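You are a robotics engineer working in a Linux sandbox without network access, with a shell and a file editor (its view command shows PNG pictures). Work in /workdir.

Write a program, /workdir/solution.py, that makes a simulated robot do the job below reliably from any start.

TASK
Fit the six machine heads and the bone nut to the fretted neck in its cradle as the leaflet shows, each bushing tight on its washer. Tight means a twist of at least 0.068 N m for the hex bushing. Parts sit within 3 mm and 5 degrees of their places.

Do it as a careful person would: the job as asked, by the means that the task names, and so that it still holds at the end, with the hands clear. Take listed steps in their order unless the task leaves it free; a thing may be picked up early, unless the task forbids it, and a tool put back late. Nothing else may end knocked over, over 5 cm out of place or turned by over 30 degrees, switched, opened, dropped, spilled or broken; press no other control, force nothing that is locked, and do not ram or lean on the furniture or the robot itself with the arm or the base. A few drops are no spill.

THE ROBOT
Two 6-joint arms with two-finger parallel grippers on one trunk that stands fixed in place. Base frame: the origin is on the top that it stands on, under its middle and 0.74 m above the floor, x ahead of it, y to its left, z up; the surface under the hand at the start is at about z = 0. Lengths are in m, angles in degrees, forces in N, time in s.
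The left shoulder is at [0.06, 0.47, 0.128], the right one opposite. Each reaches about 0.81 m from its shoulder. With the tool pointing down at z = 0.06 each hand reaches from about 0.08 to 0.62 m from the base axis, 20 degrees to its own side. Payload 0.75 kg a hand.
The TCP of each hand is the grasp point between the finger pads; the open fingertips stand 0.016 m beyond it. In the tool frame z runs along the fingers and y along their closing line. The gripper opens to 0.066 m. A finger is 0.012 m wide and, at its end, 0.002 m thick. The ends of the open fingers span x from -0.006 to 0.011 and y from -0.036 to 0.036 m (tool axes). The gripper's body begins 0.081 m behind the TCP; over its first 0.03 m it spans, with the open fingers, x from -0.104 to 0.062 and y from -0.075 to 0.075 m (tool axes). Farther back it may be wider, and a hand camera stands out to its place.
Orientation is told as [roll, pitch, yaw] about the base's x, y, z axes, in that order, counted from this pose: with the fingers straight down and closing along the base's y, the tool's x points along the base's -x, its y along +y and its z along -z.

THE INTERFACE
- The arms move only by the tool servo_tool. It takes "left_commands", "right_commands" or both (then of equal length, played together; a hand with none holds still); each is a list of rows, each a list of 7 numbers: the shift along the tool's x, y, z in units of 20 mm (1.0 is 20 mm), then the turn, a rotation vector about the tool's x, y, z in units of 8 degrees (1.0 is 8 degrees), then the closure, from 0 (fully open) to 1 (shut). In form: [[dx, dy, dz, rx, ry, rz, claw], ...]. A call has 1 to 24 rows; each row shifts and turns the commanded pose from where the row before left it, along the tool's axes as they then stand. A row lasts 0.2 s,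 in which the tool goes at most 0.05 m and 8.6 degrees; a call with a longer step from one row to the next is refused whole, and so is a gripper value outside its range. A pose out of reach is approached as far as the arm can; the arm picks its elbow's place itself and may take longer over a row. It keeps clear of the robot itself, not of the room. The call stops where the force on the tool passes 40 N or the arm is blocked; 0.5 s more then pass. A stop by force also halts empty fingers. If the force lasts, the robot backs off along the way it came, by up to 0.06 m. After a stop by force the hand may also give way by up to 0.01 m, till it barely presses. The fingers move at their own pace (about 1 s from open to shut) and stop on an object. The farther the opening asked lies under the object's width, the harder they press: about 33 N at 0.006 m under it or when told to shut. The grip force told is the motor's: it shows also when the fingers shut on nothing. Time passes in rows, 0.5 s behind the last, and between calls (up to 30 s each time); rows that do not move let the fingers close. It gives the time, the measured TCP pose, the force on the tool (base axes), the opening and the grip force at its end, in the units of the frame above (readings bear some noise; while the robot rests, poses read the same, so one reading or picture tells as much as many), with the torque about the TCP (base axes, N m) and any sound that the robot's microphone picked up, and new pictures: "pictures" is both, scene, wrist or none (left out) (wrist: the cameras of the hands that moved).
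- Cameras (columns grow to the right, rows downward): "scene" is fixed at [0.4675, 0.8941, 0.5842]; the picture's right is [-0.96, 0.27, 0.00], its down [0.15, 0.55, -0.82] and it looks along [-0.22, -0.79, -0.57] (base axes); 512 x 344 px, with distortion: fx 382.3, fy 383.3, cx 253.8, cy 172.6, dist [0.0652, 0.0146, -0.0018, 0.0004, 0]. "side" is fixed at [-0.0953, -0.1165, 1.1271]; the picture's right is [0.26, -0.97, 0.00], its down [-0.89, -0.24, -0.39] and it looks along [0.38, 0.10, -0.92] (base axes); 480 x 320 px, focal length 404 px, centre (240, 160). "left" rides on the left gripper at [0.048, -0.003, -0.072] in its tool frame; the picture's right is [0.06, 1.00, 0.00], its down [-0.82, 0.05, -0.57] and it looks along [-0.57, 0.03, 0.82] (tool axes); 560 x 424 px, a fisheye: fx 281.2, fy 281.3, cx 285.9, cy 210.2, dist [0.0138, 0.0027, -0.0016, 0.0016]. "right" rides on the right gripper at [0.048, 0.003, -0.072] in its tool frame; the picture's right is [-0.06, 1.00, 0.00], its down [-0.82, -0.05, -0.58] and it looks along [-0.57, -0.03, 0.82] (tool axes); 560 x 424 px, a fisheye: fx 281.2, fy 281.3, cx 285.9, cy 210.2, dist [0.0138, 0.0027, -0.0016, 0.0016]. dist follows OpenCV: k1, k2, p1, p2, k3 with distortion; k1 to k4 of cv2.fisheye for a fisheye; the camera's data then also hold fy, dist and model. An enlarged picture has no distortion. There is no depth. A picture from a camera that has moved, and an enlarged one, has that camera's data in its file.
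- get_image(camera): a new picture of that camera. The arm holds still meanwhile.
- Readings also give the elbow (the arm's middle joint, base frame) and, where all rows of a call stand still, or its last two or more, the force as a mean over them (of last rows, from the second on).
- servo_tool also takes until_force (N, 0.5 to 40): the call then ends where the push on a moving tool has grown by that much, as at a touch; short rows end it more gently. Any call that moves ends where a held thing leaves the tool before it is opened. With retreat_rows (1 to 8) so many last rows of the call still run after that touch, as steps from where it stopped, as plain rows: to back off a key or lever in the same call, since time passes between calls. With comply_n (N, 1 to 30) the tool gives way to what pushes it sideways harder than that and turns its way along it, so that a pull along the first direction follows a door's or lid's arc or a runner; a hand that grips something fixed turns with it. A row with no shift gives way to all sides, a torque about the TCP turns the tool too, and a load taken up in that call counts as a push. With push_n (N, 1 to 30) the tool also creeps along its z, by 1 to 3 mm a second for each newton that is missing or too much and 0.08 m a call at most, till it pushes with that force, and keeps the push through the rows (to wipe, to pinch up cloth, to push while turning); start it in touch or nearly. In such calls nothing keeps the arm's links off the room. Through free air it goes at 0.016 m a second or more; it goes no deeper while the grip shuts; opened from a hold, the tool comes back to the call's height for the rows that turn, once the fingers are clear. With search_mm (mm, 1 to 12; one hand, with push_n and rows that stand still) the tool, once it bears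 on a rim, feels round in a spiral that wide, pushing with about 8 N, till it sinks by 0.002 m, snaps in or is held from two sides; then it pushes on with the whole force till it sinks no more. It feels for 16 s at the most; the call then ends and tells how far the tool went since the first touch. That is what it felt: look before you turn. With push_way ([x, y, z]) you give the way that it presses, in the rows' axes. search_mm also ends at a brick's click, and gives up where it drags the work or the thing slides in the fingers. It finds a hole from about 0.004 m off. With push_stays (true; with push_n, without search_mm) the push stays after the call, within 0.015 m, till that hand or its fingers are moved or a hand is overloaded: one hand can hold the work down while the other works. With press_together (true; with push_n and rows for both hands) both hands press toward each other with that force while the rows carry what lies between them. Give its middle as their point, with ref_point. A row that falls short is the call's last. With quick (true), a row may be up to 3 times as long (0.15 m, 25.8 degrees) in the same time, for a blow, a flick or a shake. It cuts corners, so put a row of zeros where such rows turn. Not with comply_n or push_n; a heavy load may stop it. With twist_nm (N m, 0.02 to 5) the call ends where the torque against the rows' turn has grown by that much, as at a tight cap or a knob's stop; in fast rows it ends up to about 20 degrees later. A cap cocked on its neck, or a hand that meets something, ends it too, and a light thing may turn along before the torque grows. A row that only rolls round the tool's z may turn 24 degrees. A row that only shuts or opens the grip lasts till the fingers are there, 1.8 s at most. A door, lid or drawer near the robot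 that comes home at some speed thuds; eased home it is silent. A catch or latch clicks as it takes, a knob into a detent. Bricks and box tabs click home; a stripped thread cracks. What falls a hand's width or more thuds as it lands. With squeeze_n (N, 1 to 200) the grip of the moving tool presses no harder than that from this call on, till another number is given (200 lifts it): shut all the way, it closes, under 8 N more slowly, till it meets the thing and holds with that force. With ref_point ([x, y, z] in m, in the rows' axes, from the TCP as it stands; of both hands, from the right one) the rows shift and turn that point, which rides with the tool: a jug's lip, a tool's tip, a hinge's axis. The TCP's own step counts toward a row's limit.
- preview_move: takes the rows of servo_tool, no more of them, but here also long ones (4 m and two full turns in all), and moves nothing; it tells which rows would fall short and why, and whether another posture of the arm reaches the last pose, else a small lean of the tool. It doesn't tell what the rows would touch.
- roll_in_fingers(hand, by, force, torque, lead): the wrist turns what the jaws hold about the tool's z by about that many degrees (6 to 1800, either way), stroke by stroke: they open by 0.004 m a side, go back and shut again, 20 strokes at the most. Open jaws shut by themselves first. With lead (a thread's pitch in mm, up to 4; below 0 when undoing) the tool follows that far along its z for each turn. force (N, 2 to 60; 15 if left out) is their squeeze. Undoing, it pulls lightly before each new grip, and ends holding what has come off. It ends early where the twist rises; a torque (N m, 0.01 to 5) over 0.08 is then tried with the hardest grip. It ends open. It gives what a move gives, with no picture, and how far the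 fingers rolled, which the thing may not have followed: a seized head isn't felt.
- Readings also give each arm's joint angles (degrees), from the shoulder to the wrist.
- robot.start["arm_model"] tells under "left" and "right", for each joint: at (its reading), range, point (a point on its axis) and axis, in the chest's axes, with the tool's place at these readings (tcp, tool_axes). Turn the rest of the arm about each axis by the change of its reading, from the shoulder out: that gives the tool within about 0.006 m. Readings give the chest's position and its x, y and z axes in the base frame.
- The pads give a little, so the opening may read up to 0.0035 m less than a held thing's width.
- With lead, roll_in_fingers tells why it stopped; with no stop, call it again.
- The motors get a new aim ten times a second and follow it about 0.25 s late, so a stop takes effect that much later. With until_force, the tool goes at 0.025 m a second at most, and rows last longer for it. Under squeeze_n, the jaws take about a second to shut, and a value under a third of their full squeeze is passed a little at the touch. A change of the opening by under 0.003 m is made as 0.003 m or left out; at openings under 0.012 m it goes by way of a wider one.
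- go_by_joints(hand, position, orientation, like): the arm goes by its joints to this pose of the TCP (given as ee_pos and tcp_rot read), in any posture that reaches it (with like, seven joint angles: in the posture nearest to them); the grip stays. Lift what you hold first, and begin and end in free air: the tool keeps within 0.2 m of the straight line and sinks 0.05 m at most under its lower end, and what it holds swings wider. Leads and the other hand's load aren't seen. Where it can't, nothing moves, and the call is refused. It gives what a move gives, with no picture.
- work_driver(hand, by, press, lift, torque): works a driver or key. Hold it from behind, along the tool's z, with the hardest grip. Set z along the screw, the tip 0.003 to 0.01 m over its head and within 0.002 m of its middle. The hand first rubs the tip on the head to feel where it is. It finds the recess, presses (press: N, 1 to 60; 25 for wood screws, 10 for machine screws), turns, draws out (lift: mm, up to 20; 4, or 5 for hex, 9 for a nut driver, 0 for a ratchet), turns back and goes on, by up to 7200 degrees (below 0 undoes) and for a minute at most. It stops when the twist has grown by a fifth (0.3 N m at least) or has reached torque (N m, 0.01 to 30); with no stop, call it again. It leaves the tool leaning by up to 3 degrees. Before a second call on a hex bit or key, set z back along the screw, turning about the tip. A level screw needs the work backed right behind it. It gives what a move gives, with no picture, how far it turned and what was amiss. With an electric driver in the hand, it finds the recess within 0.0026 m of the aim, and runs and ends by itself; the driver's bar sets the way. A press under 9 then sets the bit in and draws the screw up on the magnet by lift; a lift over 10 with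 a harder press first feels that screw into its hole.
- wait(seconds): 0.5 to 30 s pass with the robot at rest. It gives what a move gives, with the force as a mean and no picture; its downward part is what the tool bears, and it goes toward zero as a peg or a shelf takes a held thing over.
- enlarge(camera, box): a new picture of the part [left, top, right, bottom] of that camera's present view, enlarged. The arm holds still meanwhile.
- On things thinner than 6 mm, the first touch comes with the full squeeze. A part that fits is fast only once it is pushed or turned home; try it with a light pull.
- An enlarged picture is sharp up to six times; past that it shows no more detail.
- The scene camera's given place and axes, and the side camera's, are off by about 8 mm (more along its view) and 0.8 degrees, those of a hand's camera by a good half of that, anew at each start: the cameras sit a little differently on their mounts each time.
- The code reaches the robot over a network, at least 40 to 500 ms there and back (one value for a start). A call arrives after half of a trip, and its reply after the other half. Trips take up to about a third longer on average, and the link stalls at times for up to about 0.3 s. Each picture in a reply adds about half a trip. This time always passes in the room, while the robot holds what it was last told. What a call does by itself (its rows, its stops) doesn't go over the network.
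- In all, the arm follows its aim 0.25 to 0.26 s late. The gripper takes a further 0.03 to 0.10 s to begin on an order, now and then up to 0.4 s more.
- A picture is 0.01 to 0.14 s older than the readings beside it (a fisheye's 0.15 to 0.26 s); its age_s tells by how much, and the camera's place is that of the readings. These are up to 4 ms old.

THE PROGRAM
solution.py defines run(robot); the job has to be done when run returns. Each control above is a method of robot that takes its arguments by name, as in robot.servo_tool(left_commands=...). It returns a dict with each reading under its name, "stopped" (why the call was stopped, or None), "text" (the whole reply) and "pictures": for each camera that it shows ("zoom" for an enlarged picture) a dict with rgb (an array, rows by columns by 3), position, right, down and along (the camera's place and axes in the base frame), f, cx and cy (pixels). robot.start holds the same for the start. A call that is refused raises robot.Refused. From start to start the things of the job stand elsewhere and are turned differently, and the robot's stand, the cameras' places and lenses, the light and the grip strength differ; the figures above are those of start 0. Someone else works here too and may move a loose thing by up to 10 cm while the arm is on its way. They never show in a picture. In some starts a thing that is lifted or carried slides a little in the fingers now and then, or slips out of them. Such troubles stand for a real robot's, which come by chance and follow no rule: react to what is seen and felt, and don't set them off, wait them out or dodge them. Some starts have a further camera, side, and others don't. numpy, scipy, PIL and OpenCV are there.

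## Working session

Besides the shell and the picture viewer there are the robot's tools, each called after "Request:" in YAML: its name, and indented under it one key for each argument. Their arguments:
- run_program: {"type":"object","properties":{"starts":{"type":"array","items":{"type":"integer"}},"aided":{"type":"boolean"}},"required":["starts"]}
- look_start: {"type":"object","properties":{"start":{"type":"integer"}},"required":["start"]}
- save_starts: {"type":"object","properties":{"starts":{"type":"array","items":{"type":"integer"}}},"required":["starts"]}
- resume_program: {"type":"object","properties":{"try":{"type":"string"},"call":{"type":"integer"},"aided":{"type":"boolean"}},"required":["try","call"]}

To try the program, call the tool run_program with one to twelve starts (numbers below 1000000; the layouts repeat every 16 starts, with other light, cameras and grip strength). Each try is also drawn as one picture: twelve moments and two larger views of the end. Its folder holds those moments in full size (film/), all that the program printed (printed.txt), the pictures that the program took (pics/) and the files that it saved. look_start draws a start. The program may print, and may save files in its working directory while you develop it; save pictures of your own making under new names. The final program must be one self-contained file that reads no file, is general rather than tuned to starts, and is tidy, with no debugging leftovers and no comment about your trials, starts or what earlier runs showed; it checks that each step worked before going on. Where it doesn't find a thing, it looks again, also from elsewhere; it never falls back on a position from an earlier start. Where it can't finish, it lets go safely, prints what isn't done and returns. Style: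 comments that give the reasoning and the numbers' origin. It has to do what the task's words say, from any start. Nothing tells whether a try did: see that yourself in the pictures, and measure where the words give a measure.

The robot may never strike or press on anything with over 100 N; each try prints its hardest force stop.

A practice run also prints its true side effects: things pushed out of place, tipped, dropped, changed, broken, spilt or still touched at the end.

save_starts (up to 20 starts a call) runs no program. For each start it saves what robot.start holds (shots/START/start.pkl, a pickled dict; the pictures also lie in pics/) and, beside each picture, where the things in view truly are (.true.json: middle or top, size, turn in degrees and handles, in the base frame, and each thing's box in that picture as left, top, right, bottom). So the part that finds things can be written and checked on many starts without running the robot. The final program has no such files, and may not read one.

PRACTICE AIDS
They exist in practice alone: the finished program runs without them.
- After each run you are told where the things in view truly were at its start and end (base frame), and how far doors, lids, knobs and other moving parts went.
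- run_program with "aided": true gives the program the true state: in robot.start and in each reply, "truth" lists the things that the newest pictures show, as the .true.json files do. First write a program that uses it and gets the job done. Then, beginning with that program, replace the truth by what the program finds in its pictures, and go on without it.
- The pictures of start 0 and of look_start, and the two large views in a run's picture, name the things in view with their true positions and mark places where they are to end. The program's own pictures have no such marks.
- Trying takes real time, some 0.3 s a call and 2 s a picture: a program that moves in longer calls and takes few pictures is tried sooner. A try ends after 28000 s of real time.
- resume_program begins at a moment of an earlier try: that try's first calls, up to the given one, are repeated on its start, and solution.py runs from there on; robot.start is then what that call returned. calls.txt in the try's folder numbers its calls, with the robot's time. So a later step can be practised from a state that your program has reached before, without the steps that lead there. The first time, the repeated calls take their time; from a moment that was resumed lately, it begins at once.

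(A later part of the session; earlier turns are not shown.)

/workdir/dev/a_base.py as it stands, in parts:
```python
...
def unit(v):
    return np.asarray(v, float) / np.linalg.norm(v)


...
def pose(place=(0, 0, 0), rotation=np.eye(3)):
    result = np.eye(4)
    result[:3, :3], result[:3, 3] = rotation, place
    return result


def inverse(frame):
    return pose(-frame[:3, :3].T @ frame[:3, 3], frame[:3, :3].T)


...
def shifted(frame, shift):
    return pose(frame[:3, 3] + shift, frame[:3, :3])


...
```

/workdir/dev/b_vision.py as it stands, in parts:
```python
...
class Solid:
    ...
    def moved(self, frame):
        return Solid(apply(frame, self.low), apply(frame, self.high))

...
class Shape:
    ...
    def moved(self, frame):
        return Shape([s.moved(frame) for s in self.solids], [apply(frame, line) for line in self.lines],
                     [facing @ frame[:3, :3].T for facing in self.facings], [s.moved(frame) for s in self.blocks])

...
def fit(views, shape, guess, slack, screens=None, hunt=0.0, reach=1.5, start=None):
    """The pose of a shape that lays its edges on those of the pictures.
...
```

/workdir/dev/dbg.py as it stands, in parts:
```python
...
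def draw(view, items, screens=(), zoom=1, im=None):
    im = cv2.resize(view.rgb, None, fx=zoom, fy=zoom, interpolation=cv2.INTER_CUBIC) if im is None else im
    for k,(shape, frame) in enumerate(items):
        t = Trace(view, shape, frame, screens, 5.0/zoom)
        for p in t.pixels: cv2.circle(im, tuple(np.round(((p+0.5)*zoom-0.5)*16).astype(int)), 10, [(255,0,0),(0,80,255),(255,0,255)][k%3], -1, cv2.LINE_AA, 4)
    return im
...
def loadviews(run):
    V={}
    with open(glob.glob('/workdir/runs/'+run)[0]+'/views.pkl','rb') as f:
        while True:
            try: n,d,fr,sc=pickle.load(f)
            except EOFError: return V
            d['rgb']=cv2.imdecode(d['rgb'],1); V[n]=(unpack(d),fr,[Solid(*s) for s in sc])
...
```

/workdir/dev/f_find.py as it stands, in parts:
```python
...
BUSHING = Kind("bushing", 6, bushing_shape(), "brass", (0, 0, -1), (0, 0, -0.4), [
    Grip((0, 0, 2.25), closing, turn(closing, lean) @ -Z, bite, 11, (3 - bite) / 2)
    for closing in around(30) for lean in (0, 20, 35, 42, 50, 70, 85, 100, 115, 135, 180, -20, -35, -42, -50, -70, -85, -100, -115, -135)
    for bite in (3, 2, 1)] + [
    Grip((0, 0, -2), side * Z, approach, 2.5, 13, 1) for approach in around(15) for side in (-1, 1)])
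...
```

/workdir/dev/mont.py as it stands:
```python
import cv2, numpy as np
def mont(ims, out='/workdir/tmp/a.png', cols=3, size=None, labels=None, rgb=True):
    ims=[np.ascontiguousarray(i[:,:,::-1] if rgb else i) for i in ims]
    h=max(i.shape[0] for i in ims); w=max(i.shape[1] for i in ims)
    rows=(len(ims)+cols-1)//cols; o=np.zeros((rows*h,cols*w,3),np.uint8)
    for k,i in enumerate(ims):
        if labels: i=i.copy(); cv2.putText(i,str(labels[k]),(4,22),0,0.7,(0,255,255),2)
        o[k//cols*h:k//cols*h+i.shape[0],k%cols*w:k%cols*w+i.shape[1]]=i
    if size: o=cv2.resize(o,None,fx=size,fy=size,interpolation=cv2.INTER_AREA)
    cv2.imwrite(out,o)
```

```bash
cd /workdir; cat dev/j_job.py dev/y_note.py; cat tmp/full.py tmp/from.py; cat dev/dbg.py dev/show.py
```

```text
# ---------------------------------------------------------------- the job

POCKET_DEPTH = 5.0
NECK_SEAT = pose(Z * (11 - POCKET_DEPTH))  # the headstock lies on the 11 mm housings
POST_TOP = 29.0  # over the neck's back, as are the following heights
WASHER_TOP = HEADSTOCK_TOP + 1.5
BUSHING_START = 21.7  # the hex's underside when the thread, of 1 mm pitch, just meets the head's
NECK = Kind("neck", 1, Shape(neck_solids()) + neck_shape(), None, (0, 0, 0), (0, -260, 14), [
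    Grip((0, y, 23), side * X, -Z, 11, 46.5, abs(y + 268) / 15) for y in (-268, -280, -250) for side in (-1, 1)])
POST_TOPS = sum((Shape().stack([circle(radius, height, post) for radius, height in (
    (3, 16), (3, 21.9), (2.25, 24), (3, 26), (3, 27.6), (2, POST_TOP))], drawn=[5]) for post in POSTS), Shape())
FINGERTIPS = np.array([0, 0, TIP])  # on the wrist's axis


class Job(Hands):
    def survey(self):
        self.calibrate()
        self.bench.find_wall(*self.find_large(["neck", "strip", "leaflet"], 5))
        self.bench.parts += [Part(WASHER, self.bench.frames["strip"] @ pose(peg)) for peg in PEGS]
        self.find_parts(LOOSE)

    def attempt(self, step, *arguments):
        for _ in range(4):
            try:
                return step(*arguments)
            except Mishap as mishap:
                note("MISHAP", mishap)
                reason = mishap
                self.recover()
        raise Failed(reason)

    def loose(self, kind):
        """A part of this kind that is still to be fitted."""
        if self.held:
            return self.held
        if self.bench.lacks(kind):
            self.find_parts([kind], self.last_seen)
        for part in self.bench.parts:
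            if part.kind is kind and not part.fitted:
                return part
        raise Failed("a %s is not in sight" % kind.name)

    def see_large(self, arm, name, spot=(0, 0, 0), radius=70, slack=(3, 3, 3, 0.7, 0.7, 0.7), shape=None, without=()):
        frame = self.bench.frames[name]
        found = self.see(arm, shape or Bench.SHAPES[name], frame, slack, apply(frame, spot), radius, [name, *without], hunt=8)
        if found.share < 0.6:
            raise Mishap("the %s is not where it was" % name)
        return found.frame

    def see_nest(self, arm):
        return self.see_large(arm, "nest")

    def see_neck(self, arm, spot, radius=65, shape=Bench.SHAPES["neck"] + POST_TOPS, slack=(3, 3, 3, 0.7, 0.7, 0.7)):
        """The pose of the neck on the heads, whose posts stand within 0.3 mm of the middle of its holes."""
        return self.see_large(arm, "neck", spot, radius, slack, shape, [part for part in self.bench.parts if part.kind is HEAD])

    def insert(self, arm, see_work, seat, foot, depth, wide, press, short):
        """Lowers the held part into a seat on the work, which its foot meets depth mm before it is home."""
        for attempt in range(5):
            self.see_held(arm)
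            goal = see_work(arm) @ seat
            tool, point = goal @ self.hold, apply(inverse(self.hold), foot)
            self.descend(arm, arm.over(tool, point, depth + 1.5), point, wide, 0.8)
            if self.sink(arm, point, apply(goal, foot), press) < short:
                return goal
            self.rise(arm, depth + 12)
        raise Mishap("a %s does not go into its place" % self.held.kind.name)

    def fetch(self, part, work, seats, height):
        """Takes a part and holds it that high over the one of the seats on the work that suits the arms best."""
        frame = self.bench.frames[work]
        arm, goal = self.bring(part, [frame @ seat for seat in seats])
        self.travel(arm, shifted(goal @ self.hold, Z * height))
        return arm, inverse(frame) @ goal

    def press(self, spot, force):
        """Presses on a spot of the neck with shut fingers, and tells which arm did it."""
        planner = self.planner()
        tools = [self.bench.frames["neck"] @ pose(spot, tool_axes(yaw, lean)) @ pose([-PAD, 0, -TIP])
                 for yaw in (0, 90, 180, 270) for lean in (0, 15, 30)]
        arm, tool = min(itertools.product(self.arms, tools), key=lambda way: planner.cost(way[0], shifted(way[1], Z * 5), 0) + way[1][2, 2])
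        self.travel(arm, shifted(tool, Z * HOVER), 20)
        tool = self.see_neck(arm, spot, shape=Bench.SHAPES["neck"], slack=(3, 3, 5, 0.7, 0.7, 0.7)) @ inverse(self.bench.frames["neck"]) @ tool
        arm.set_opening(0)
        self.descend(arm, shifted(tool, Z * 3), np.array([PAD, 0, TIP]), 0.7, 1.2)
        self.check(arm, arm.push(force))
        note("pressed", apply(arm.tool, [PAD, 0, TIP]) - apply(tool, [PAD, 0, TIP]), arm.force)
        self.rise(arm)
        arm.set_opening(OPEN)
        return arm

    def fit_head(self, post):
        part = self.loose(HEAD)
        arm, seat = self.fetch(part, "nest", [pose(post - Z * POCKET_DEPTH, turn(Z, 0 if post[0] > 0 else 180))], POCKET_DEPTH + 14)
        goal = self.insert(arm, self.see_nest, seat, (0, 0, 0), POCKET_DEPTH, 0.45, 3.0, 2.5)
        self.release(arm)
        part.frame = goal
        self.see_part(arm, part, (2, 2, 2, 5, 5, 5), 4)
        off = inverse(self.see_nest(arm) @ seat) @ part.frame
        note("SEATED head", off[:3, 3], np.degrees(turn_vector(off[:3, :3])))
        part.frame, part.fitted = self.bench.frames["nest"] @ seat, True

    def fit_neck(self):
        """The right hand carries the neck by its middle, and the left camera guides its holes onto the posts."""
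        frames, watcher, arm = self.bench.frames, self.left, self.right
        planner, goal = self.planner("neck"), frames["nest"] @ NECK_SEAT
        grip = NECK.grips[np.argmin((planner.costs(NECK, frames["neck"]) + planner.costs(NECK, goal))[1])]
        self.travel(watcher, watcher.viewpoint(apply(goal, [0, 0, 30]), 230, -75, 15, 15), OPEN)
        self.travel(arm, shifted(frames["neck"] @ grip.hold, Z * 40), grip.gape + 4, alone=False)
        goal = self.see_nest(watcher) @ NECK_SEAT
        lying = self.see_large(watcher, "neck", (0, -10, 14), 95)
        neck = Part(NECK, self.see_large(arm, "neck", grip.spot, 50, (3, 3, 3, 0.5, 0.5, 1)))
        self.close_on(arm, neck, grip)
        drift = lying @ inverse(neck.frame)  # from the right arm's reckoning to the left camera's

        def watch():
            frames["neck"] = drift @ arm.tool @ inverse(self.hold)
            frames["neck"] = self.see_large(watcher, "neck", (0, -10, 14), 95, (6, 6, 10, 2, 2, 2))
            self.hold = inverse(frames["neck"]) @ drift @ arm.tool
            off = inverse(goal) @ frames["neck"]
            note("neck off", off[:3, 3], np.degrees(turn_vector(off[:3, :3])), arm.force)
            return np.linalg.norm(apply(off, POSTS)[:, :2] - np.array(POSTS)[:, :2], axis=1).max(), gap(off, pose())[1]

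        def move(frame, height):
            self.check(arm, arm.follow([inverse(drift) @ shifted(frame, Z * height) @ self.hold], step=12))
            return watch()

        for frame, height in ((lying, 25), (lying, 80), (goal, 50), (goal, 42)):
            move(frame, height)
        for tries in range(8):
            miss, angle = move(goal, 35 + 3 * (tries % 2))
            if miss > 1.3:
                self.check(arm, arm.settle(inverse(self.hold)[:3, 3], apply(inverse(drift) @ goal, Z * 34), 0.7, 2, 4))
                miss, angle = watch()
            if miss < 1.3 + 0.1 * tries and angle < 1 + 0.1 * tries:
                break
        else:
            raise Mishap("the neck's holes do not come over the posts")
        for height in (27, 20, 12, 5, -1):
            move(goal, height)
        self.release(arm)
        frames["neck"] = goal

    def seat_neck(self):
        """The holes are only 0.3 mm wider than the heads' collars, so the neck may hang on them till it is pressed."""
        arm = self.press((0, 20, HEADSTOCK_TOP), 10)
        self.travel(arm, arm.viewpoint(apply(self.bench.frames["neck"], Z * HEADSTOCK_TOP), 170, -60, 25, 20))
        neck, posts = (self.see_neck(arm, Z * HEADSTOCK_TOP, shape=shape, slack=(3, 3, 5, 0.7, 0.7, 0.7)) for shape in (Bench.SHAPES["neck"], POST_TOPS))
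        off = inverse(posts) @ neck
        note("SEATED neck", off[:3, 3], np.degrees(turn_vector(off[:3, :3])), "from nest", (inverse(self.bench.frames["neck"]) @ neck)[:3, 3])
        if off[2, 3] > 2:
            raise Mishap("the neck does not lie on the heads")

    def see_on_post(self, arm, part, post, heights, play):
        """Sets the pose of a part that sits on a post at about one of the heights; gives its pose on the neck, if it shows."""
        neck = self.see_neck(arm, post + Z * HEADSTOCK_TOP)
        view = arm.look(apply(neck, post + Z * (np.mean(heights) + 1)), 14)
        screens = arm.screens() + (POST_TOPS + Shape(neck_solids()[:1])).moved(neck).solids * (part.kind is BUSHING) + POST_TOPS.moved(neck).solids
        found = max((fit([view], part.kind.shape, neck @ pose(post + Z * height, turn(Z, yaw)), (play, play, 1, 2, 2, 15), [screens])
                     for height in heights for yaw in ((0, 20, 40) if part.kind is BUSHING else (0,))), key=lambda one: one.share)
        off = inverse(neck) @ found.frame
        note("ON POST", part.kind.name, found.share, off[:3, 3] - post, np.degrees(turn_vector(off[:3, :3])), view=view, items=[(part.kind.shape, found.frame)], screens=screens)
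        if found.share < 0.6:
            raise Mishap("a %s does not show on its post" % part.kind.name)
        part.frame = found.frame
        return off

    def put_over_post(self, part, post, height, foot, step):
        """Threads a part onto a post, down to a height at which the fingers still clear the headstock, and lets it slide on."""
        depth = POST_TOP - height - foot
        arm, seat = self.fetch(part, "neck", [pose(post + Z * height, turn(Z, yaw)) for yaw in range(0, 360, step)], depth + 12)
        self.insert(arm, lambda arm: self.see_neck(arm, post + Z * HEADSTOCK_TOP), seat, (0, 0, foot), depth, 0.5, 3.0, 4.0)
        self.release(arm)
        return arm

    def fit_washer(self, post):
        part = self.loose(WASHER)
        arm = self.put_over_post(part, post, HEADSTOCK_TOP + 4.5, 0, 30)
        self.see_on_post(arm, part, post, [HEADSTOCK_TOP], 1.0)
        part.fitted = True

    def fit_bushing(self, post):
        part = self.loose(BUSHING)
        arm = self.put_over_post(part, post, 27, -8.45, 15)
        self.see_on_post(arm, part, post, [BUSHING_START, BUSHING_START + 2], 0.3)
        part.fitted = True
        return part

    def tighten(self, part, post):
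        """Runs a bushing down in strokes of the wrist with a light grip, and draws it tight in small steps."""
        arm, snug = self.left, False
        axes = self.bench.frames["neck"][:3, :3] @ tool_axes(heading(part.frame[:3, 3] - arm.shoulder))
        self.travel(arm, pose(part.frame[:3, 3] + Z * (TIP + 15), axes), 18, [part])
        height = self.see_on_post(arm, part, post, np.arange(WASHER_TOP, 25, 2), 0.3)[2, 3]
        self.descend(arm, pose(part.frame[:3, 3] + Z * (TIP + 1), axes), FINGERTIPS, 0.8, 0.8)
        for _ in range(16):
            flats = wrap(heading(arm.tool[:3, 0]) - heading(part.frame[:3, 0]), 60)
            self.check(arm, arm.roll(flats - 60 * np.floor((arm.joints[5] + flats - LOWEST[5]) / 60)))
            height = self.see_on_post(arm, part, post, [max(height, WASHER_TOP)], 0.3)[2, 3]
            self.check(arm, arm.settle(FINGERTIPS, part.frame[:3, 3] + Z * 1.0, 0.8, 0.6, 4))
            if snug and height < WASHER_TOP + 1.5:
                arm.set_opening(0)
                twists = []
                while len(twists) < 25 and (len(twists) < 3 or np.mean(twists[-3:]) < 0.15):
                    self.check(arm, arm.roll(4))
                    twists.append(arm.twist())
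                note("twists", np.array(twists), arm.force)
                arm.set_opening(18)
                if len(twists) < 25:
                    self.rise(arm)
                    self.see_on_post(arm, part, post, [WASHER_TOP], 0.3)
                    return
            else:
                arm.set_opening(0, 10)
                before = arm.joints[5]
                snug = bool(arm.roll(HIGHEST[5] - before, twist_nm=0.05))
                note("stroke", arm.joints[5] - before, arm.opening, arm.twist(), arm.force, apply(arm.tool, FINGERTIPS) - part.frame[:3, 3])
                height -= (arm.joints[5] - before) / 360
                part.frame = part.frame @ pose(rotation=turn(Z, before - arm.joints[5]))
                arm.set_opening(18)
        self.rise(arm)
        raise Mishap("a bushing does not come tight")

    def fit_nut(self):
        part, depth = self.loose(NUT), FRETBOARD_TOP - SLOT[2]
        arm, seat = self.fetch(part, "neck", [pose(SLOT, turn(Z, yaw)) for yaw in (0, 180)], depth + 12)
        goal = self.insert(arm, lambda arm: self.see_neck(arm, SLOT, 45), seat, (0, 0, 0), depth, 0.3, 3.0, 2.2)
        self.release(arm)
        part.frame = goal
        self.see_part(arm, part, (2, 2, 2, 5, 5, 5), 4)
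        off = inverse(self.see_neck(arm, SLOT, 45) @ seat) @ part.frame
        note("SEATED nut", off[:3, 3], np.degrees(turn_vector(off[:3, :3])))
        part.fitted = True
        arm = self.press(SLOT + Z * 10, 10)
        self.see_part(arm, part, (2, 2, 2, 5, 5, 5), 4)
        off = inverse(self.see_neck(arm, SLOT, 45) @ seat) @ part.frame
        note("SEATED nut", off[:3, 3], np.degrees(turn_vector(off[:3, :3])))

    def assemble(self, done=0):
        if done < 1:
            self.survey()
            checkpoint(self, "survey")
        if done < 2:
            for post in POSTS:
                self.attempt(self.fit_head, post)
            checkpoint(self, "heads")
        if done < 3:
            self.attempt(self.fit_neck)
            self.attempt(self.seat_neck)
            checkpoint(self, "neck")
        if done < 4:
            for post in POSTS:
                self.attempt(self.fit_washer, post)
            checkpoint(self, "washers")
        if done < 5:
            for post in POSTS:
                self.attempt(self.tighten, self.attempt(self.fit_bushing, post), post)
            checkpoint(self, "bushings")
        self.attempt(self.fit_nut)
        for arm in self.arms:
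            self.travel(arm, PARKED[arm.side], OPEN, alone=False)
        print("done")


import pickle, time
np.set_printoptions(precision=2, suppress=True, linewidth=200)
DEV = {"n": 0, "calls": 0, "t": 0.0}


def note(*words, view=None, items=(), screens=()):
    words = " ".join("%.2f" % w if isinstance(w, (float, np.floating)) else str(w) for w in words)
    tag = ""
    if view is not None:
        DEV["n"] += 1
        tag = " #%d" % DEV["n"]
        im = view.rgb.copy()
        for k, (shape, frame) in enumerate(items):
            for p in Trace(view, shape, frame, screens, 6.0).pixels:
                cv2.circle(im, tuple(np.round(p * 16).astype(int).tolist()), 12, [(255, 0, 0), (0, 80, 255), (255, 0, 255)][k % 3], -1, cv2.LINE_AA, 4)
        cv2.imwrite("n%03d.jpg" % DEV["n"], im[:, :, ::-1])
        with open("views.pkl", "ab") as f:
            pickle.dump((DEV["n"], {**view.__dict__, "rgb": cv2.imencode(".jpg", view.rgb, [1, 97])[1], "blurred": {}, "sloped": {}}, [frame for _, frame in items], [(s.low, s.high) for s in screens]), f)
    with open("log.txt", "a") as f:
        f.write("[%d %.0f] %s%s\n" % (DEV["calls"], DEV["t"], words, tag))


class Counted:
    def __init__(self, robot):
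        self.robot = robot

    def __getattr__(self, name):
        thing = getattr(self.robot, name)
        if name in ("start", "Refused"):
            return thing

        def call(**k):
            DEV["calls"] += 1
            reply = thing(**k)
            DEV["t"] = reply.get("t", DEV["t"])
            with open("replies.pkl", "ab") as f:
                pickle.dump((DEV["calls"], name, k, {a: b for a, b in reply.items() if a not in ("pictures", "text")}, [(a.aim, a.sides) for a in DEV.get("arms", [])]), f)
            if reply.get("truth"):
                DEV["truth"] = reply["truth"]
            if reply.get("stopped"):
                note("STOPPED", name, reply["stopped"])
            for line in reply["text"].split("\n"):
                if "sound" in line.lower() or "hear" in line.lower():
                    note("SOUND", line[:200])
            return reply
        return call


def checkpoint(job, name):
    arms = [{k: v for k, v in arm.__dict__.items() if k not in ("robot", "reply", "lens")} for arm in job.arms]
    for arm, d in zip(job.arms, arms):
        d["lens"] = {**arm.lens.__dict__, "rgb": None, "blurred": {}, "sloped": {}}
    parts = [{**p.__dict__, "kind": p.kind.name} for p in job.bench.parts]
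    extra = {k: v for k, v in job.__dict__.items() if k not in ("robot", "bench", "left", "right", "arms", "held", "grip", "holder")}
    pickle.dump((arms, job.bench.frames, parts, extra), open("cp_%s.pkl" % name, "wb"))
    note("CHECKPOINT", name)


def restore(robot, data):
    arms, frames, parts, extra = pickle.loads(data)
    job = Job.__new__(Job)
    job.robot, job.bench, job.held, job.arms = robot, Bench(), None, []
    job.holder = job.last_seen = None
    job.__dict__.update(extra)
    for d in arms:
        arm = Arm.__new__(Arm)
        arm.__dict__.update(d)
        arm.robot, arm.lens = robot, View.__new__(View)
        arm.lens.__dict__.update(d["lens"])
        job.arms.append(arm)
        before = arm.joints
        arm.note(robot.start)
        if np.abs(before - arm.joints).max() > 1:
            arm.aim, arm.sides, arm.claw = arm.joints.copy(), np.zeros(6), max(0.0, 1 - arm.opening / OPEN)
    job.left, job.right = job.arms
    job.bench.frames = frames
    kinds = {k.name: k for k in (HEAD, BUSHING, NUT, WASHER)}
    for d in parts:
        part = Part(None, None)
        part.__dict__.update({**d, "kind": kinds[d["kind"]]})
        job.bench.parts.append(part)
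    return job


def run(robot):
    job = Job(Counted(robot)); DEV['arms'] = job.arms
    try:
        job.assemble()
    except (Failed, Mishap) as e: note('FAILED', e); print(e)


def run(robot):
    job = restore(Counted(robot), CP); DEV['arms'] = job.arms
    if job.bench.lacks(WASHER) == 6: job.bench.parts += [Part(WASHER, job.bench.frames["strip"] @ pose(peg)) for peg in PEGS]
    try:
        job.assemble(DONE)
    except (Failed, Mishap) as e: note('FAILED', e); print(e)
import sys, pickle, glob, time
sys.path.insert(0,'/workdir/dev')
from mont import mont
import numpy as np
np.set_printoptions(precision=2, suppress=True, linewidth=170)
for _f in sorted(glob.glob('/workdir/dev/[a-y]_*.py')): exec(compile(open(_f).read(), _f, 'exec'))
def draw(view, items, screens=(), zoom=1, im=None):
    im = cv2.resize(view.rgb, None, fx=zoom, fy=zoom, interpolation=cv2.INTER_CUBIC) if im is None else im
    for k,(shape, frame) in enumerate(items):
        t = Trace(view, shape, frame, screens, 5.0/zoom)
        for p in t.pixels: cv2.circle(im, tuple(np.round(((p+0.5)*zoom-0.5)*16).astype(int)), 10, [(255,0,0),(0,80,255),(255,0,255)][k%3], -1, cv2.LINE_AA, 4)
    return im
def rectify(view, frame, x0, x1, y0, y1, z, res=8, grid=10):
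    xs=np.arange(x0,x1,1/res); ys=np.arange(y1,y0,-1/res)
    P=np.stack([*np.meshgrid(xs,ys),np.full((len(ys),len(xs)),float(z))],-1)
    px=view.project(apply(frame,P)).astype(np.float32)
    im=cv2.remap(view.rgb,px[...,0],px[...,1],cv2.INTER_CUBIC)
    if grid:
        for x in np.arange(np.ceil(x0/grid)*grid,x1,grid):
            for y in np.arange(np.ceil(y0/grid)*grid,y1,grid): cv2.circle(im,(int(round((x-x0)*res)),int(round((y1-y)*res))),1,(255,0,0),-1)
            cv2.putText(im,'%g'%x,(int((x-x0)*res)-8,12),0,0.4,(255,255,0))
        for y in np.arange(np.ceil(y0/grid)*grid,y1,grid): cv2.putText(im,'%g'%y,(0,int((y1-y)*res)+4),0,0.4,(255,255,0))
    return im
def measure(views, frames, make, g, free, screens=None, rounds=(6,4,3,3), verbose=True):
    """joint fit of geometry g (dict) and one pose per view"""
    from scipy.optimize import least_squares
    g=dict(g); frames=list(frames); screens=screens or [[]]*len(views)
    for w in rounds:
        sh=make(g); rows=[]; rhs=[]; nv=len(views)
        for k,(v,f) in enumerate(zip(views,frames)):
            t=Trace(v,sh,f,screens[k],4.0); t.search(max(6,1.5*w)); m,wt=t.misses(f,0.37*w)
            wt=np.sqrt(wt)
            eye=apply(inverse(f),v.frame[:3,3])
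            def pairs(s): return np.vstack(s.lines+[np.stack([so.low,so.high],1) for so in s.solids])
            pa=pairs(sh); d=pa[:,1]-pa[:,0]; u=np.clip(np.einsum('nmk,mk->nm',t.points[:,None]-pa[None,:,0],d)/((d*d).sum(1)+1e-12),0,1)
            idx=np.argmin(np.linalg.norm(pa[None,:,0]+u[...,None]*d[None]-t.points[:,None],axis=2),1); u=u[np.arange(len(idx)),idx][:,None]
            R=t.rates(f,f[:3,3]); J=np.zeros((len(m),len(free)+6*nv)); J[:,len(free)+6*k:len(free)+6*k+6]=R
            for j,n in enumerate(free):
                pb=pairs(make({**g,n:g[n]+0.01}))-pa
                J[:,j]=np.sum(((pb[idx,0]*(1-u)+pb[idx,1]*u)@f[:3,:3].T)*R[:,:3],1)/0.01
            rows.append(J*wt[:,None]); rhs.append(m*wt)
        J=np.vstack(rows); r=np.concatenate(rhs); H=J.T@J+np.diag([1.]*len(free)+[0.01,0.01,0.01,10,10,10]*nv)
        s=-np.linalg.solve(H,J.T@r); sd=np.sqrt(np.diag(np.linalg.inv(H)))
        for j,n in enumerate(free): g[n]+=s[j]
        for k in range(nv):
            d=s[len(free)+6*k:][:6]; frames[k]=pose(frames[k][:3,3]+d[:3],turn(d[3:])@frames[k][:3,:3])
    if verbose: print(' '.join('%s=%.2f(%.2f)'%(n,g[n],sd[j]) for j,n in enumerate(free)),'rms %.2f'%np.sqrt((r**2).mean()))
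    return g,frames
def unpack(d):
    v=View.__new__(View); v.__dict__.update(d); v.blurred={}; v.sloped={}; return v
def loadviews(run):
    V={}
    with open(glob.glob('/workdir/runs/'+run)[0]+'/views.pkl','rb') as f:
        while True:
            try: n,d,fr,sc=pickle.load(f)
            except EOFError: return V
            d['rgb']=cv2.imdecode(d['rgb'],1); V[n]=(unpack(d),fr,[Solid(*s) for s in sc])
def replies(run):
    out=[]
    with open(glob.glob('/workdir/runs/'+run)[0]+'/replies.pkl','rb') as f:
        while True:
            try: out.append(pickle.load(f))
            except EOFError: return out
def offline(run,name,call=None,rrun=None):
    class Fake: pass
    r=Fake(); R=[x for x in replies(rrun or run) if 'left_ee_pos' in x[3] and (call is None or x[0]<=call)]; r.start=R[-1][3]
    global note
    note=lambda *a,**k: print(*a)
    return restore(r,open(glob.glob('/workdir/runs/'+run)[0]+'/cp_%s.pkl'%name,'rb').read())
import sys; sys.path.insert(0,'/workdir/dev')
from mont import mont
import cv2,glob
d=glob.glob('/workdir/runs/'+sys.argv[1])[0]; n=[int(a) for a in sys.argv[2:]]
cols=min(len(n),4 if len(n)>6 else 3)
mont([cv2.imread(f'{d}/n{k:03d}.jpg') for k in n],cols=cols,labels=n,rgb=False,size=0.7 if cols==4 else 0.9)
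```

```bash
cd /workdir; ls runs/020_start13 | head -30; awk -F'[][ ]' '$2>=900' runs/020_start13/log.txt | cut -c1-260 | head -120
```

```text
calls.txt
cp_neck.pkl
cp_washers.pkl
film
film.png
log.txt
n001.jpg
n002.jpg
n003.jpg
n004.jpg
n005.jpg
n006.jpg
n007.jpg
n008.jpg
n009.jpg
n010.jpg
n011.jpg
n012.jpg
n013.jpg
n014.jpg
n015.jpg
n016.jpg
n017.jpg
n018.jpg
n019.jpg
n020.jpg
n021.jpg
n022.jpg
n023.jpg
n024.jpg
[902 1341] see 0.86 152 moved [-2.17  1.1   0.57] [0.06 0.25 1.83] sd [0.07 0.07 0.16] #177
[903 1341] ON POST bushing 0.91 [-0.06 -0.24 17.2 ] [ 0.01 -0.13 62.06] #178
[909 1351] stroke 298.83 9.50 -0.00 [ 2.8 -5.6 -0.3] [ 1.05 -0.44  1.3 ]
[912 1356] see 0.89 162 moved [-2.11  0.95  1.25] [-0.13  0.65  1.47] sd [0.06 0.08 0.15] #179
[913 1356] ON POST bushing 0.88 [ 0.22 -0.49 15.67] [ 0.3  -0.52  2.13] #180
[919 1365] stroke 302.86 10.30 0.06 [-1.4  2.4  0.5] [ 0.97 -1.04  0.17]
[922 1369] see 0.85 151 moved [-2.33  1.12  0.58] [0.11 0.4  1.93] sd [0.07 0.07 0.16] #181
[923 1369] ON POST bushing 0.86 [ 0.35 -0.92 16.1 ] [ 0.66 -0.41 16.3 ] #182
[926 1375] STOPPED servo_tool stopped in row 7 (left hand): the held thing left the tool; the commanded pose is now the measured one
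[926 1375] stroke 152.53 0.00 0.00 [-1.5  3.6 -0.8] [-0.2   9.1  -0.09]
[929 1378] see 0.85 138 moved [-1.61  0.7   0.26] [-0.06  0.07  1.92] sd [0.1  0.07 0.18] #183
[930 1378] ON POST bushing 0.97 [ 0.47 -0.46 15.45] [ 0.8  -0.54 15.47] #184
[946 1392] twists [ 0.09  0.05  0.05  0.05 -0.06 -0.    0.09  0.13  0.17  0.14  0.19] [-1.5  3.3  6.6]
[949 1395] see 0.95 160 moved [-1.38  0.54  0.69] [ 0.2   0.3  -0.31] sd [0.08 0.09 0.22] #185
[950 1395] ON POST bushing 0.88 [ 0.22 -0.35 15.84] [-0.1  -0.95  8.08] #186
[950 1395] plan bushing [273.1  179.74   5.15] cost 4.01 direct inf left grip 285
[952 1404] see 0.95 218 moved [-1.93  1.69  0.13] [-0.08 -0.41 -0.96] sd [0.03 0.02 0.16] #187
[959 1411] descend [-0.99  0.07  7.88] [-1.06  0.89  3.17] [-0.46  0.69  2.68] -> [ 0.08 -0.23 -0.24] 0.53
[960 1412] gripped 10.40 25.20
[963 1416] see 0.89 243 moved [-0.26 -0.01  0.46] [ 0.3  -0.37 -0.23] sd [0.02 0.02 0.1 ] #188
[963 1416] in hand [0.72 0.32 0.33] [-0.26  0.45  0.16]
[966 1419] descend [-1.07 -0.76  5.12] [-1.07 -0.76  5.12] [-1.98 -0.46  2.19] -> [-1.44  1.03  0.24] 0.29
[968 1422] plan bushing [328.56 331.03   5.17] cost 1.52 direct 1.52 left grip 613
[970 1429] see 0.75 243 moved [ 1.22  0.07 -0.8 ] [-0.38  1.41 -0.32] sd [0.11 0.07 0.12] #189
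[975 1434] descend [-1.3   0.51  7.55] [-2.58  0.74  3.32] [-0.12  0.23  1.91] -> [ 0.58  0.14 -0.38] 0.57
[976 1435] gripped 10.40 25.10
[980 1445] see 0.69 212 moved [-0.12  0.23  0.22] [ 0.07  0.84 -0.73] sd [0.03 0.06 0.13] #190
[980 1445] in hand [0.5  0.44 0.29] [ 0.6   0.06 -0.02]
[981 1445] see 0.94 167 moved [-1.86  0.59 -1.04] [ 0.61 -0.14 -0.16] sd [0.06 0.1  0.17] #191
[991 1454] descend [1.42 1.96 3.25] [-0.55 -1.28  3.96] [-0.56 -0.18  2.96] -> [ 0.03 -0.28 -0.36] 0.19
[994 1456] sink [ 1.3 -2.5 12.2 -0.   3.5] [ 1.6 -2.7 12.1 -2.7  5.8] [ 1.4 -2.7 12.  -4.9  6. ]
[996 1458] see 0.69 213 moved [0.01 0.02 0.04] [ 0.08 -0.06 -0.  ] sd [0.03 0.06 0.13] #192
[996 1458] in hand [0.51 0.44 0.26] [ 0.58  0.15 -0.05]
[997 1458] see 0.96 160 moved [-1.72  0.98 -1.6 ] [ 0.64  0.02 -0.19] sd [0.06 0.1  0.19] #193
[1003 1464] descend [-0.7  -1.08  8.97] [ 0.74 -0.07  5.87] [0.14 0.18 2.17] -> [ 0.06  0.3  -0.4 ] 0.25
[1008 1468] sink [-0.1  0.   9.5 -1.4  2.4] [-0.1 -0.1  7.  -1.4  1.3] [-0.  -0.3  4.1 -0.7  0.4] [-0.1 -0.3  2.3 -1.7  2.1] [ 0.2 -0.4  0.7 -2.1  1.9]
[1011 1470] see 0.95 162 moved [-1.67  0.62  0.03] [ 0.62 -0.21 -0.17] sd [0.07 0.11 0.18] #194
[1012 1470] ON POST bushing 0.93 [ 0.24  0.35 22.16] [-0.01  0.19 45.32] #195
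[1014 1476] see 0.91 173 moved [-0.94 -0.01 -0.19] [ 0.1   0.49 -0.3 ] sd [0.08 0.07 0.14] #196
[1015 1476] ON POST bushing 0.93 [-0.23  0.47 22.77] [-0.16 -0.36 45.24] #197
[1020 1482] descend [ 0.31 -3.43  8.84] [-0.54 -1.97  5.05] [-0.51  0.    2.55] -> [0.58 0.47 0.06] 0.55
[1022 1483] see 0.94 190 moved [-1.46  0.15 -0.  ] [0.22 0.13 1.68] sd [0.06 0.07 0.09] #198
[1023 1483] ON POST bushing 0.87 [-0.26 -0.53 22.72] [ 0.44  0.15 43.51] #199
[1029 1492] stroke 278.61 9.30 -0.03 [ 5.2 -7.3  0.2] [ 0.31  0.4  -1.18]
[1032 1496] see 0.93 199 moved [-1.56  0.19 -0.05] [ 0.08 -0.06  0.05] sd [0.06 0.07 0.09] #200
[1033 1496] ON POST bushing 0.89 [-0.39 -0.36 21.88] [0.42 0.58 6.63] #201
[1038 1504] stroke 299.96 9.30 0.03 [ 4.6 -5.5 -0.1] [0.03 1.37 0.01]
[1041 1508] see 0.93 199 moved [-1.41  0.4   0.2 ] [0.13 0.01 2.08] sd [0.06 0.06 0.09] #202
[1042 1508] ON POST bushing 0.89 [-0.58 -0.15 20.85] [ 0.04 -0.01  7.21] #203
[1047 1516] stroke 299.78 9.30 0.03 [ 0.7 -1.6  0.9] [0.77 0.18 0.1 ]
[1050 1520] see 0.93 207 moved [-1.61  0.14  0.19] [ 0.13 -0.02  0.22] sd [0.06 0.06 0.09] #204
[1051 1520] ON POST bushing 0.85 [-0.09 -0.33 20.17] [-0.19 -0.15  6.52] #205
[1056 1527] stroke 303.23 9.30 -0.01 [ 0.7 -2.2 -0.5] [ 1.28 -0.53  1.69]
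[1059 1532] see 0.91 212 moved [-1.62  0.03  0.19] [0.16 0.06 2.98] sd [0.06 0.06 0.09] #206
[1060 1532] ON POST bushing 0.83 [-0.05 -0.16 18.94] [-0.13 -0.    4.74] #207
[1066 1540] stroke 297.03 9.50 0.04 [ 3.9 -7.2  0.2] [0.49 0.11 0.22]
[1069 1544] see 0.94 207 moved [-1.65  0.08  0.15] [ 0.11 -0.01  2.25] sd [0.06 0.06 0.09] #208
[1070 1544] ON POST bushing 0.85 [-0.05 -0.44 18.31] [ 0.29  0.23 65.46] #209
[1074 1551] stroke 304.65 9.30 -0.01 [ 0.6 -1.8  1.5] [0.3  0.65 0.1 ]
[1077 1556] see 0.91 220 moved [-1.49  0.2   0.02] [ 0.2  -0.09  2.5 ] sd [0.06 0.05 0.08] #210
[1078 1556] ON POST bushing 0.86 [-0.5  -0.17 17.71] [0.12 0.35 3.76] #211
[1084 1564] stroke 296.60 9.30 -0.02 [-2.   3.   0.9] [0.89 0.   0.93]
[1087 1568] see 0.93 212 moved [-1.45  0.17  0.1 ] [ 0.09 -0.19  2.01] sd [0.05 0.06 0.08] #212
[1088 1568] ON POST bushing 0.87 [-0.45 -0.42 16.82] [ 0.38  0.19 65.03] #213
[1093 1575] STOPPED servo_tool stopped in row 7 (left hand): the torque grew by the amount asked; the commanded pose is now the measured one
[1093 1575] stroke 133.92 10.00 0.04 [ 2.2 -2.9  2.5] [-0.24  2.2   0.34]
[1096 1577] see 0.92 200 moved [-1.67  0.27 -0.04] [0.21 0.16 2.67] sd [0.05 0.06 0.08] #214
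[1097 1577] ON POST bushing 0.93 [-0.02 -0.06 16.6 ] [ 0.36 -0.16  6.11] #215
[1118 1595] twists [ 0.07  0.09  0.18  0.14  0.11  0.1   0.09  0.09  0.06  0.    0.04  0.02 -0.03 -0.02  0.04  0.18  0.17  0.15] [-3.6  5.5  2.9]
[1121 1597] see 0.92 201 moved [-1.09  0.23  0.79] [ 0.23  0.23 -0.32] sd [0.05 0.07 0.15] #216
[1122 1597] ON POST bushing 0.81 [-0.21  0.37 15.52] [-0.5  -0.75 46.58] #217
[1122 1597] plan bushing [283.82 242.52   4.99] cost 1.51 direct 1.51 left grip 283
[1124 1604] see 0.90 288 moved [-1.87  1.33  0.05] [-0.2   0.07 -0.53] sd [0.01 0.01 0.15] #218
[1131 1610] descend [ 0.39 -0.2   9.07] [-0.21 -0.56  5.61] [-0.54 -0.02  3.96] -> [ 0.38 -0.23 -0.26] 0.62
[1132 1611] gripped 10.40 24.90
[1136 1621] see 0.80 291 moved [ 0.38  1.01 -1.46] [-0.37 -0.16  2.53] sd [0.03 0.1  0.03] #219
[1136 1621] in hand [1.24 0.53 1.46] [2.37 0.88 1.47]
[1137 1621] see 0.90 220 moved [-1.59 -0.11 -1.15] [ 0.39 -0.21  0.18] sd [0.08 0.13 0.08] #220
[1141 1626] descend [-1.18  1.3   7.31] [-1.93  1.76  2.39] [-0.94  0.52  0.59] -> [-0.14  0.12  0.19] 0.44
[1143 1627] sink [-0.  -1.  11.4 -1.8  3.8] [ 0.3 -1.5 11.4 -4.   4.8]
[1145 1628] see 0.80 293 moved [0.01 0.02 0.01] [-0.02  0.    0.06] sd [0.03 0.1  0.03] #221
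[1145 1628] in hand [1.26 0.53 1.44] [2.42 0.91 1.51]
[1146 1628] see 0.95 335 moved [-1.4   0.19 -1.  ] [ 0.42 -0.15  0.24] sd [0.07 0.14 0.09] #222
[1150 1633] descend [-1.6  -0.02  6.83] [-1.   -0.01  4.64] [-0.04  0.24  2.93] -> [-0.08  0.25  0.11] 0.24
[1153 1635] sink [ 0.4  0.2 11.3 -1.7  4.4] [ 0.6 -1.1 10.9 -2.4  5.2] [ 0.5 -1.1 10.8 -5.7  6.4]
[1155 1637] see 0.83 292 moved [0.   0.24 0.04] [ 4.63 -0.58  0.54] sd [0.03 0.1  0.03] #223
[1155 1637] in hand [1.22 0.52 1.51] [ 2.28 -3.7   2.42]
[1156 1637] see 0.95 296 moved [-1.48 -0.1  -0.99] [ 0.4  -0.06  0.03] sd [0.07 0.12 0.09] #224
[1162 1643] descend [-1.87 -1.11  6.61] [-1.99 -1.23  4.24] [-0.61  0.27  1.52] -> [-0.11 -0.08  0.32] 0.44
[1168 1647] sink [-0.1 -0.4 11.1  0.   3.1] [ 0.  -1.5 10.6  0.   6. ] [ 0.1 -2.4  9.8 -2.2  8.3] [-0.4 -1.8  5.1 -2.6  4.7] [-0.5 -1.6  4.5 -2.7  7.4] [-0.5 -1.4  4.  -3.6  9.1]
[1170 1649] see 0.61 301 moved [0.44 1.61 1.39] [ 6.05 -2.23  6.86] sd [0.04 0.13 0.02] #225
[1170 1649] MISHAP the bushing does not show in the fingers
[1174 1658] see 0.61 303 moved [-2.02  0.59  1.34] [2.74 6.09 7.05] sd [0.13 0.04 0.02] #226
[1174 1658] MISHAP the bushing does not show in the fingers
[1177 1661] see 0.66 241 moved [-2.01  0.68  1.2 ] [2.41 8.44 8.9 ] sd [0.12 0.04 0.03] #227
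[1177 1661] in hand [2.95 0.82 0.79] [  9.2  -12.45   8.07]
[1178 1661] see 0.88 222 moved [-2.11  0.91 -0.78] [ 0.28 -0.2  -0.38] sd [0.17 0.08 0.09] #228
[1188 1670] descend [-0.45  0.38  7.08] [-0.    0.36  5.6 ] [-0.03 -0.    3.4 ] -> [-0.31 -0.58 -1.03] 0.69
[1190 1672] STOPPED servo_tool stopped in row 1 (left hand): the held thing left the tool; the commanded pose is now the measured one
[1190 1672] MISHAP the bushing slipped from the fingers
[1191 1672] LOST bushing [277.24  87.12  66.2 ] #229
[1195 1680] lookout #230
[1197 1683] lookout #231
[1199 1686] lookout #232
[1201 1688] lookout #233
[1203 1692] lookout #234
[1205 1696] lookout #235
[1207 1699] lookout #236
[1209 1703] lookout #237
[1212 1709] lookout #238
[1215 1716] lookout #239
[1217 1718] lookout #240
[1219 1721] lookout #241
[1221 1724] lookout #242
[1221 1724] plan bushing [679.14 312.37   5.09] cost 4.05 direct inf left grip 621
[1224 1736] see 0.90 277 moved [ 2.35 -1.18  0.42] [-1.19  1.92 -1.28] sd [0.01 0.01 0.17] #243
[1235 1745] descend [0.6  2.08 6.74] [1.21 0.96 4.94] [-0.73  0.09  0.46] -> [-0.1  -0.06 -1.12] 0.64
[1236 1746] gripped 9.30 25.00
[1239 1751] see 0.76 266 moved [-0.    0.01  1.19] [-23.96 -14.63  -6.19] sd [0.02 0.02 0.11] #244
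[1239 1751] in hand [ 1.14  1.96 -0.48] [28.44 -1.28  3.54]
```

View /workdir/start0/pics/000_scene.png

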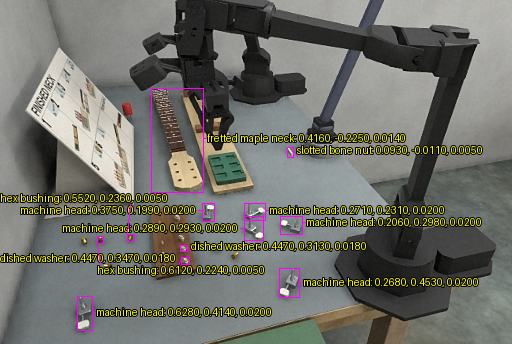

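```bash
cd /workdir; awk -F'[][ ]' '$2>=1239' runs/020_start13/log.txt | cut -c1-260 | head -60; tail -3 runs/020_start13/calls.txt | cut -c1-300; python3 dev/show.py 020_start13 219 221 223 225 227 229 243 244
```

```text
[1239 1751] see 0.76 266 moved [-0.    0.01  1.19] [-23.96 -14.63  -6.19] sd [0.02 0.02 0.11] #244
[1239 1751] in hand [ 1.14  1.96 -0.48] [28.44 -1.28  3.54]
[1247 1759] STOPPED servo_tool stopped in row 1 (left hand): the force on the tool passed its limit at 40 N (the readings are from after the stop); the commanded pose is now the measured one
[1247 1759] MISHAP a move was stopped: stopped in row 1 (left hand): the force on the tool passed its limit at 40 N (the readings are from after the stop); the commanded pose is now the measured one
[1248 1760] FAILED a move was stopped: stopped in row 1 (left hand): the force on the tool passed its limit at 40 N (the readings are from after the stop); the commanded pose is now the measured one
1572 1757.9 s servo_tool
1573 1759.0 s servo_tool
1574 1760.3 s servo_tool
```

View /workdir/tmp/a.png

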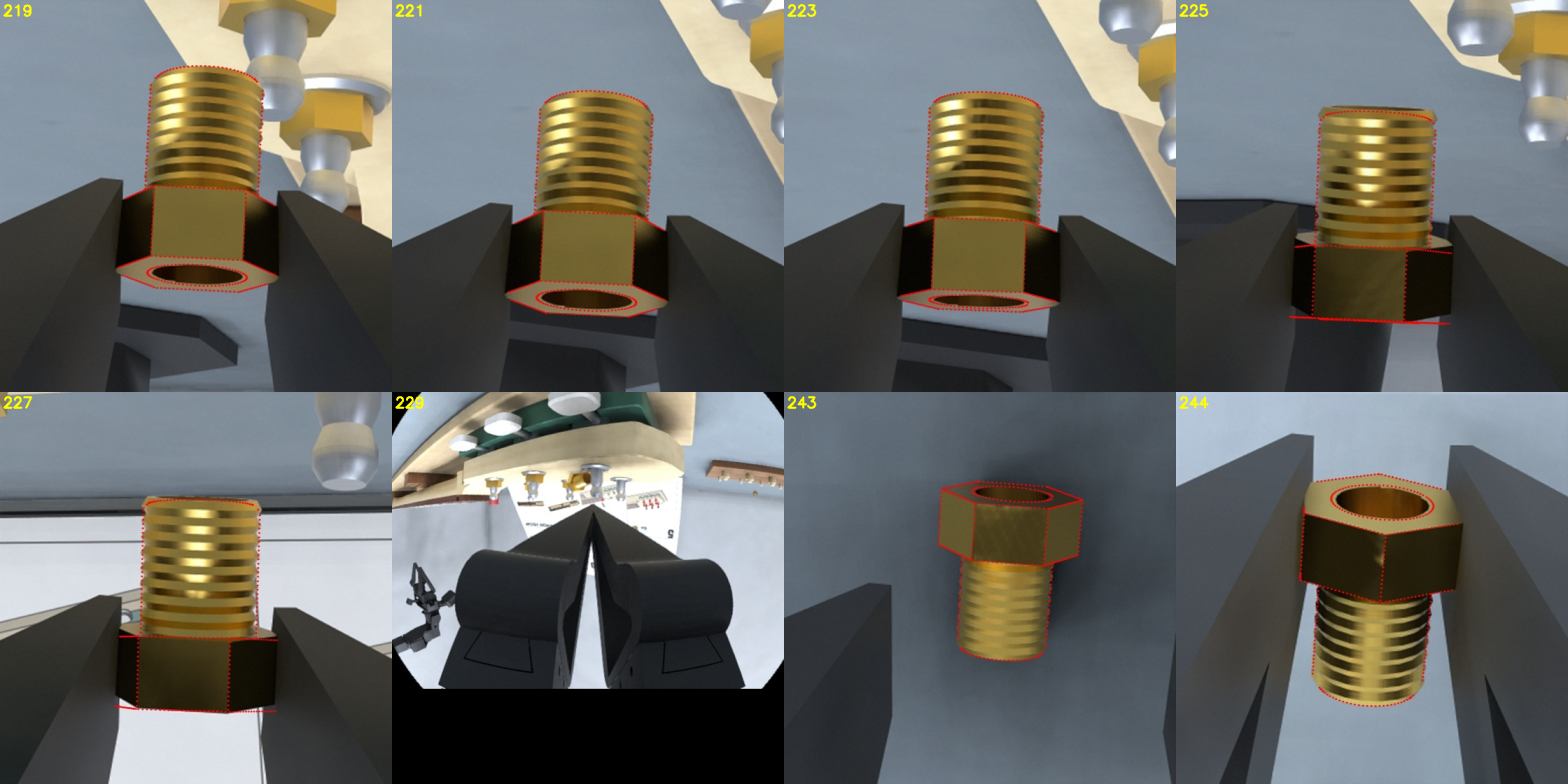

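```bash
cd /workdir; cat > tmp/t2.py <<'E'
exec(open('dev/dbg.py').read())
V=loadviews('020_start13')
ims=[]
for n in (221,190,188):
    v,fr,sc=V[n]; f=fr[0]; eye=v.frame[:3,3]; ray=unit(f[:3,3]-eye); print(n,'ray',ray,'dist',np.linalg.norm(f[:3,3]-eye),'focal',v.focal)
    for d in (-3,-2,-1,0,1,2,3):
        g=shifted(f,ray*d)
        # fix depth: fit in a frame with z along the ray
        R=Rotation.align_vectors([Z],[ray])[0].as_matrix(); W=pose(rotation=R)
        v2=copy.copy(v); v2.frame=W@v.frame
        r=fit([v2],BUSHING.shape,W@g,(1,1,0.005,4,4,4),[[s.moved(W) for s in sc]],reach=0.5)
        print('  ',d,round(r.share,3),r.count)
        if n==221 and d in(-2,0,2): ims.append(draw(v,[(BUSHING.shape,inverse(W)@r.frame)],sc,zoom=2)[200:1000,300:900])
mont(ims,cols=3,size=0.9)
for n in (220,222,224):
    v,fr,sc=V[n]; print(n,fr[0][:3,3],unit(fr[0][:3,3]-v.frame[:3,3]))
E
python3 tmp/t2.py; ls -la --time-style=full-iso runs/011_start*/log.txt runs/011_start0/n001.jpg; tail -qn1 runs/011_start*/calls.txt
```

```text
221 ray [-0.27 -0.93 -0.24] dist 98.25474051392223 focal [2089.1 2089.1]
   -3 0.543 313
   -2 0.611 309
   -1 0.709 300
   0 0.804 292
   1 0.721 288
   2 0.621 280
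   3 0.584 275
190 ray [-0.13 -0.33 -0.94] dist 100.9011059951376 focal [2089.1 2089.1]
   -3 0.445 227
   -2 0.492 222
   -1 0.599 219
   0 0.684 212
   1 0.62 206
   2 0.513 203
   3 0.481 200
188 ray [ 0.23  0.16 -0.96] dist 96.74897396304574 focal [2089.1 2089.1]
   -3 0.568 234
   -2 0.678 257
   -1 0.782 252
   0 0.881 244
   1 0.798 235
   2 0.596 235
   3 0.569 229
220 [297.37  47.17  31.09] [-0.03 -0.88 -0.47]
222 [297.58  47.5   31.19] [-0.02 -0.84 -0.54]
224 [297.34  47.14  31.18] [-0.03 -0.84 -0.54]
-rw-r--r-- 1 agent agent  3045 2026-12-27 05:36:50.797749601 +0000 runs/011_start0/log.txt
-rw-r--r-- 1 agent agent 79906 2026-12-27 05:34:48.225419129 +0000 runs/011_start0/n001.jpg
-rw-r--r-- 1 agent agent  2949 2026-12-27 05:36:27.597748753 +0000 runs/011_start1/log.txt
-rw-r--r-- 1 agent agent  2991 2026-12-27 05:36:57.450890816 +0000 runs/011_start4/log.txt
-rw-r--r-- 1 agent agent  3046 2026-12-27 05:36:29.633748828 +0000 runs/011_start7/log.txt
-rw-r--r-- 1 agent agent   913 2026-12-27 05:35:07.038118957 +0000 runs/011_start8/log.txt
-rw-r--r-- 1 agent agent  3058 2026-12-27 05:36:28.334227242 +0000 runs/011_start9/log.txt
62 79.5 s get_image
61 77.9 s get_image
63 79.4 s enlarge
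62 76.5 s get_image
30 40.5 s enlarge
64 80.6 s enlarge
```

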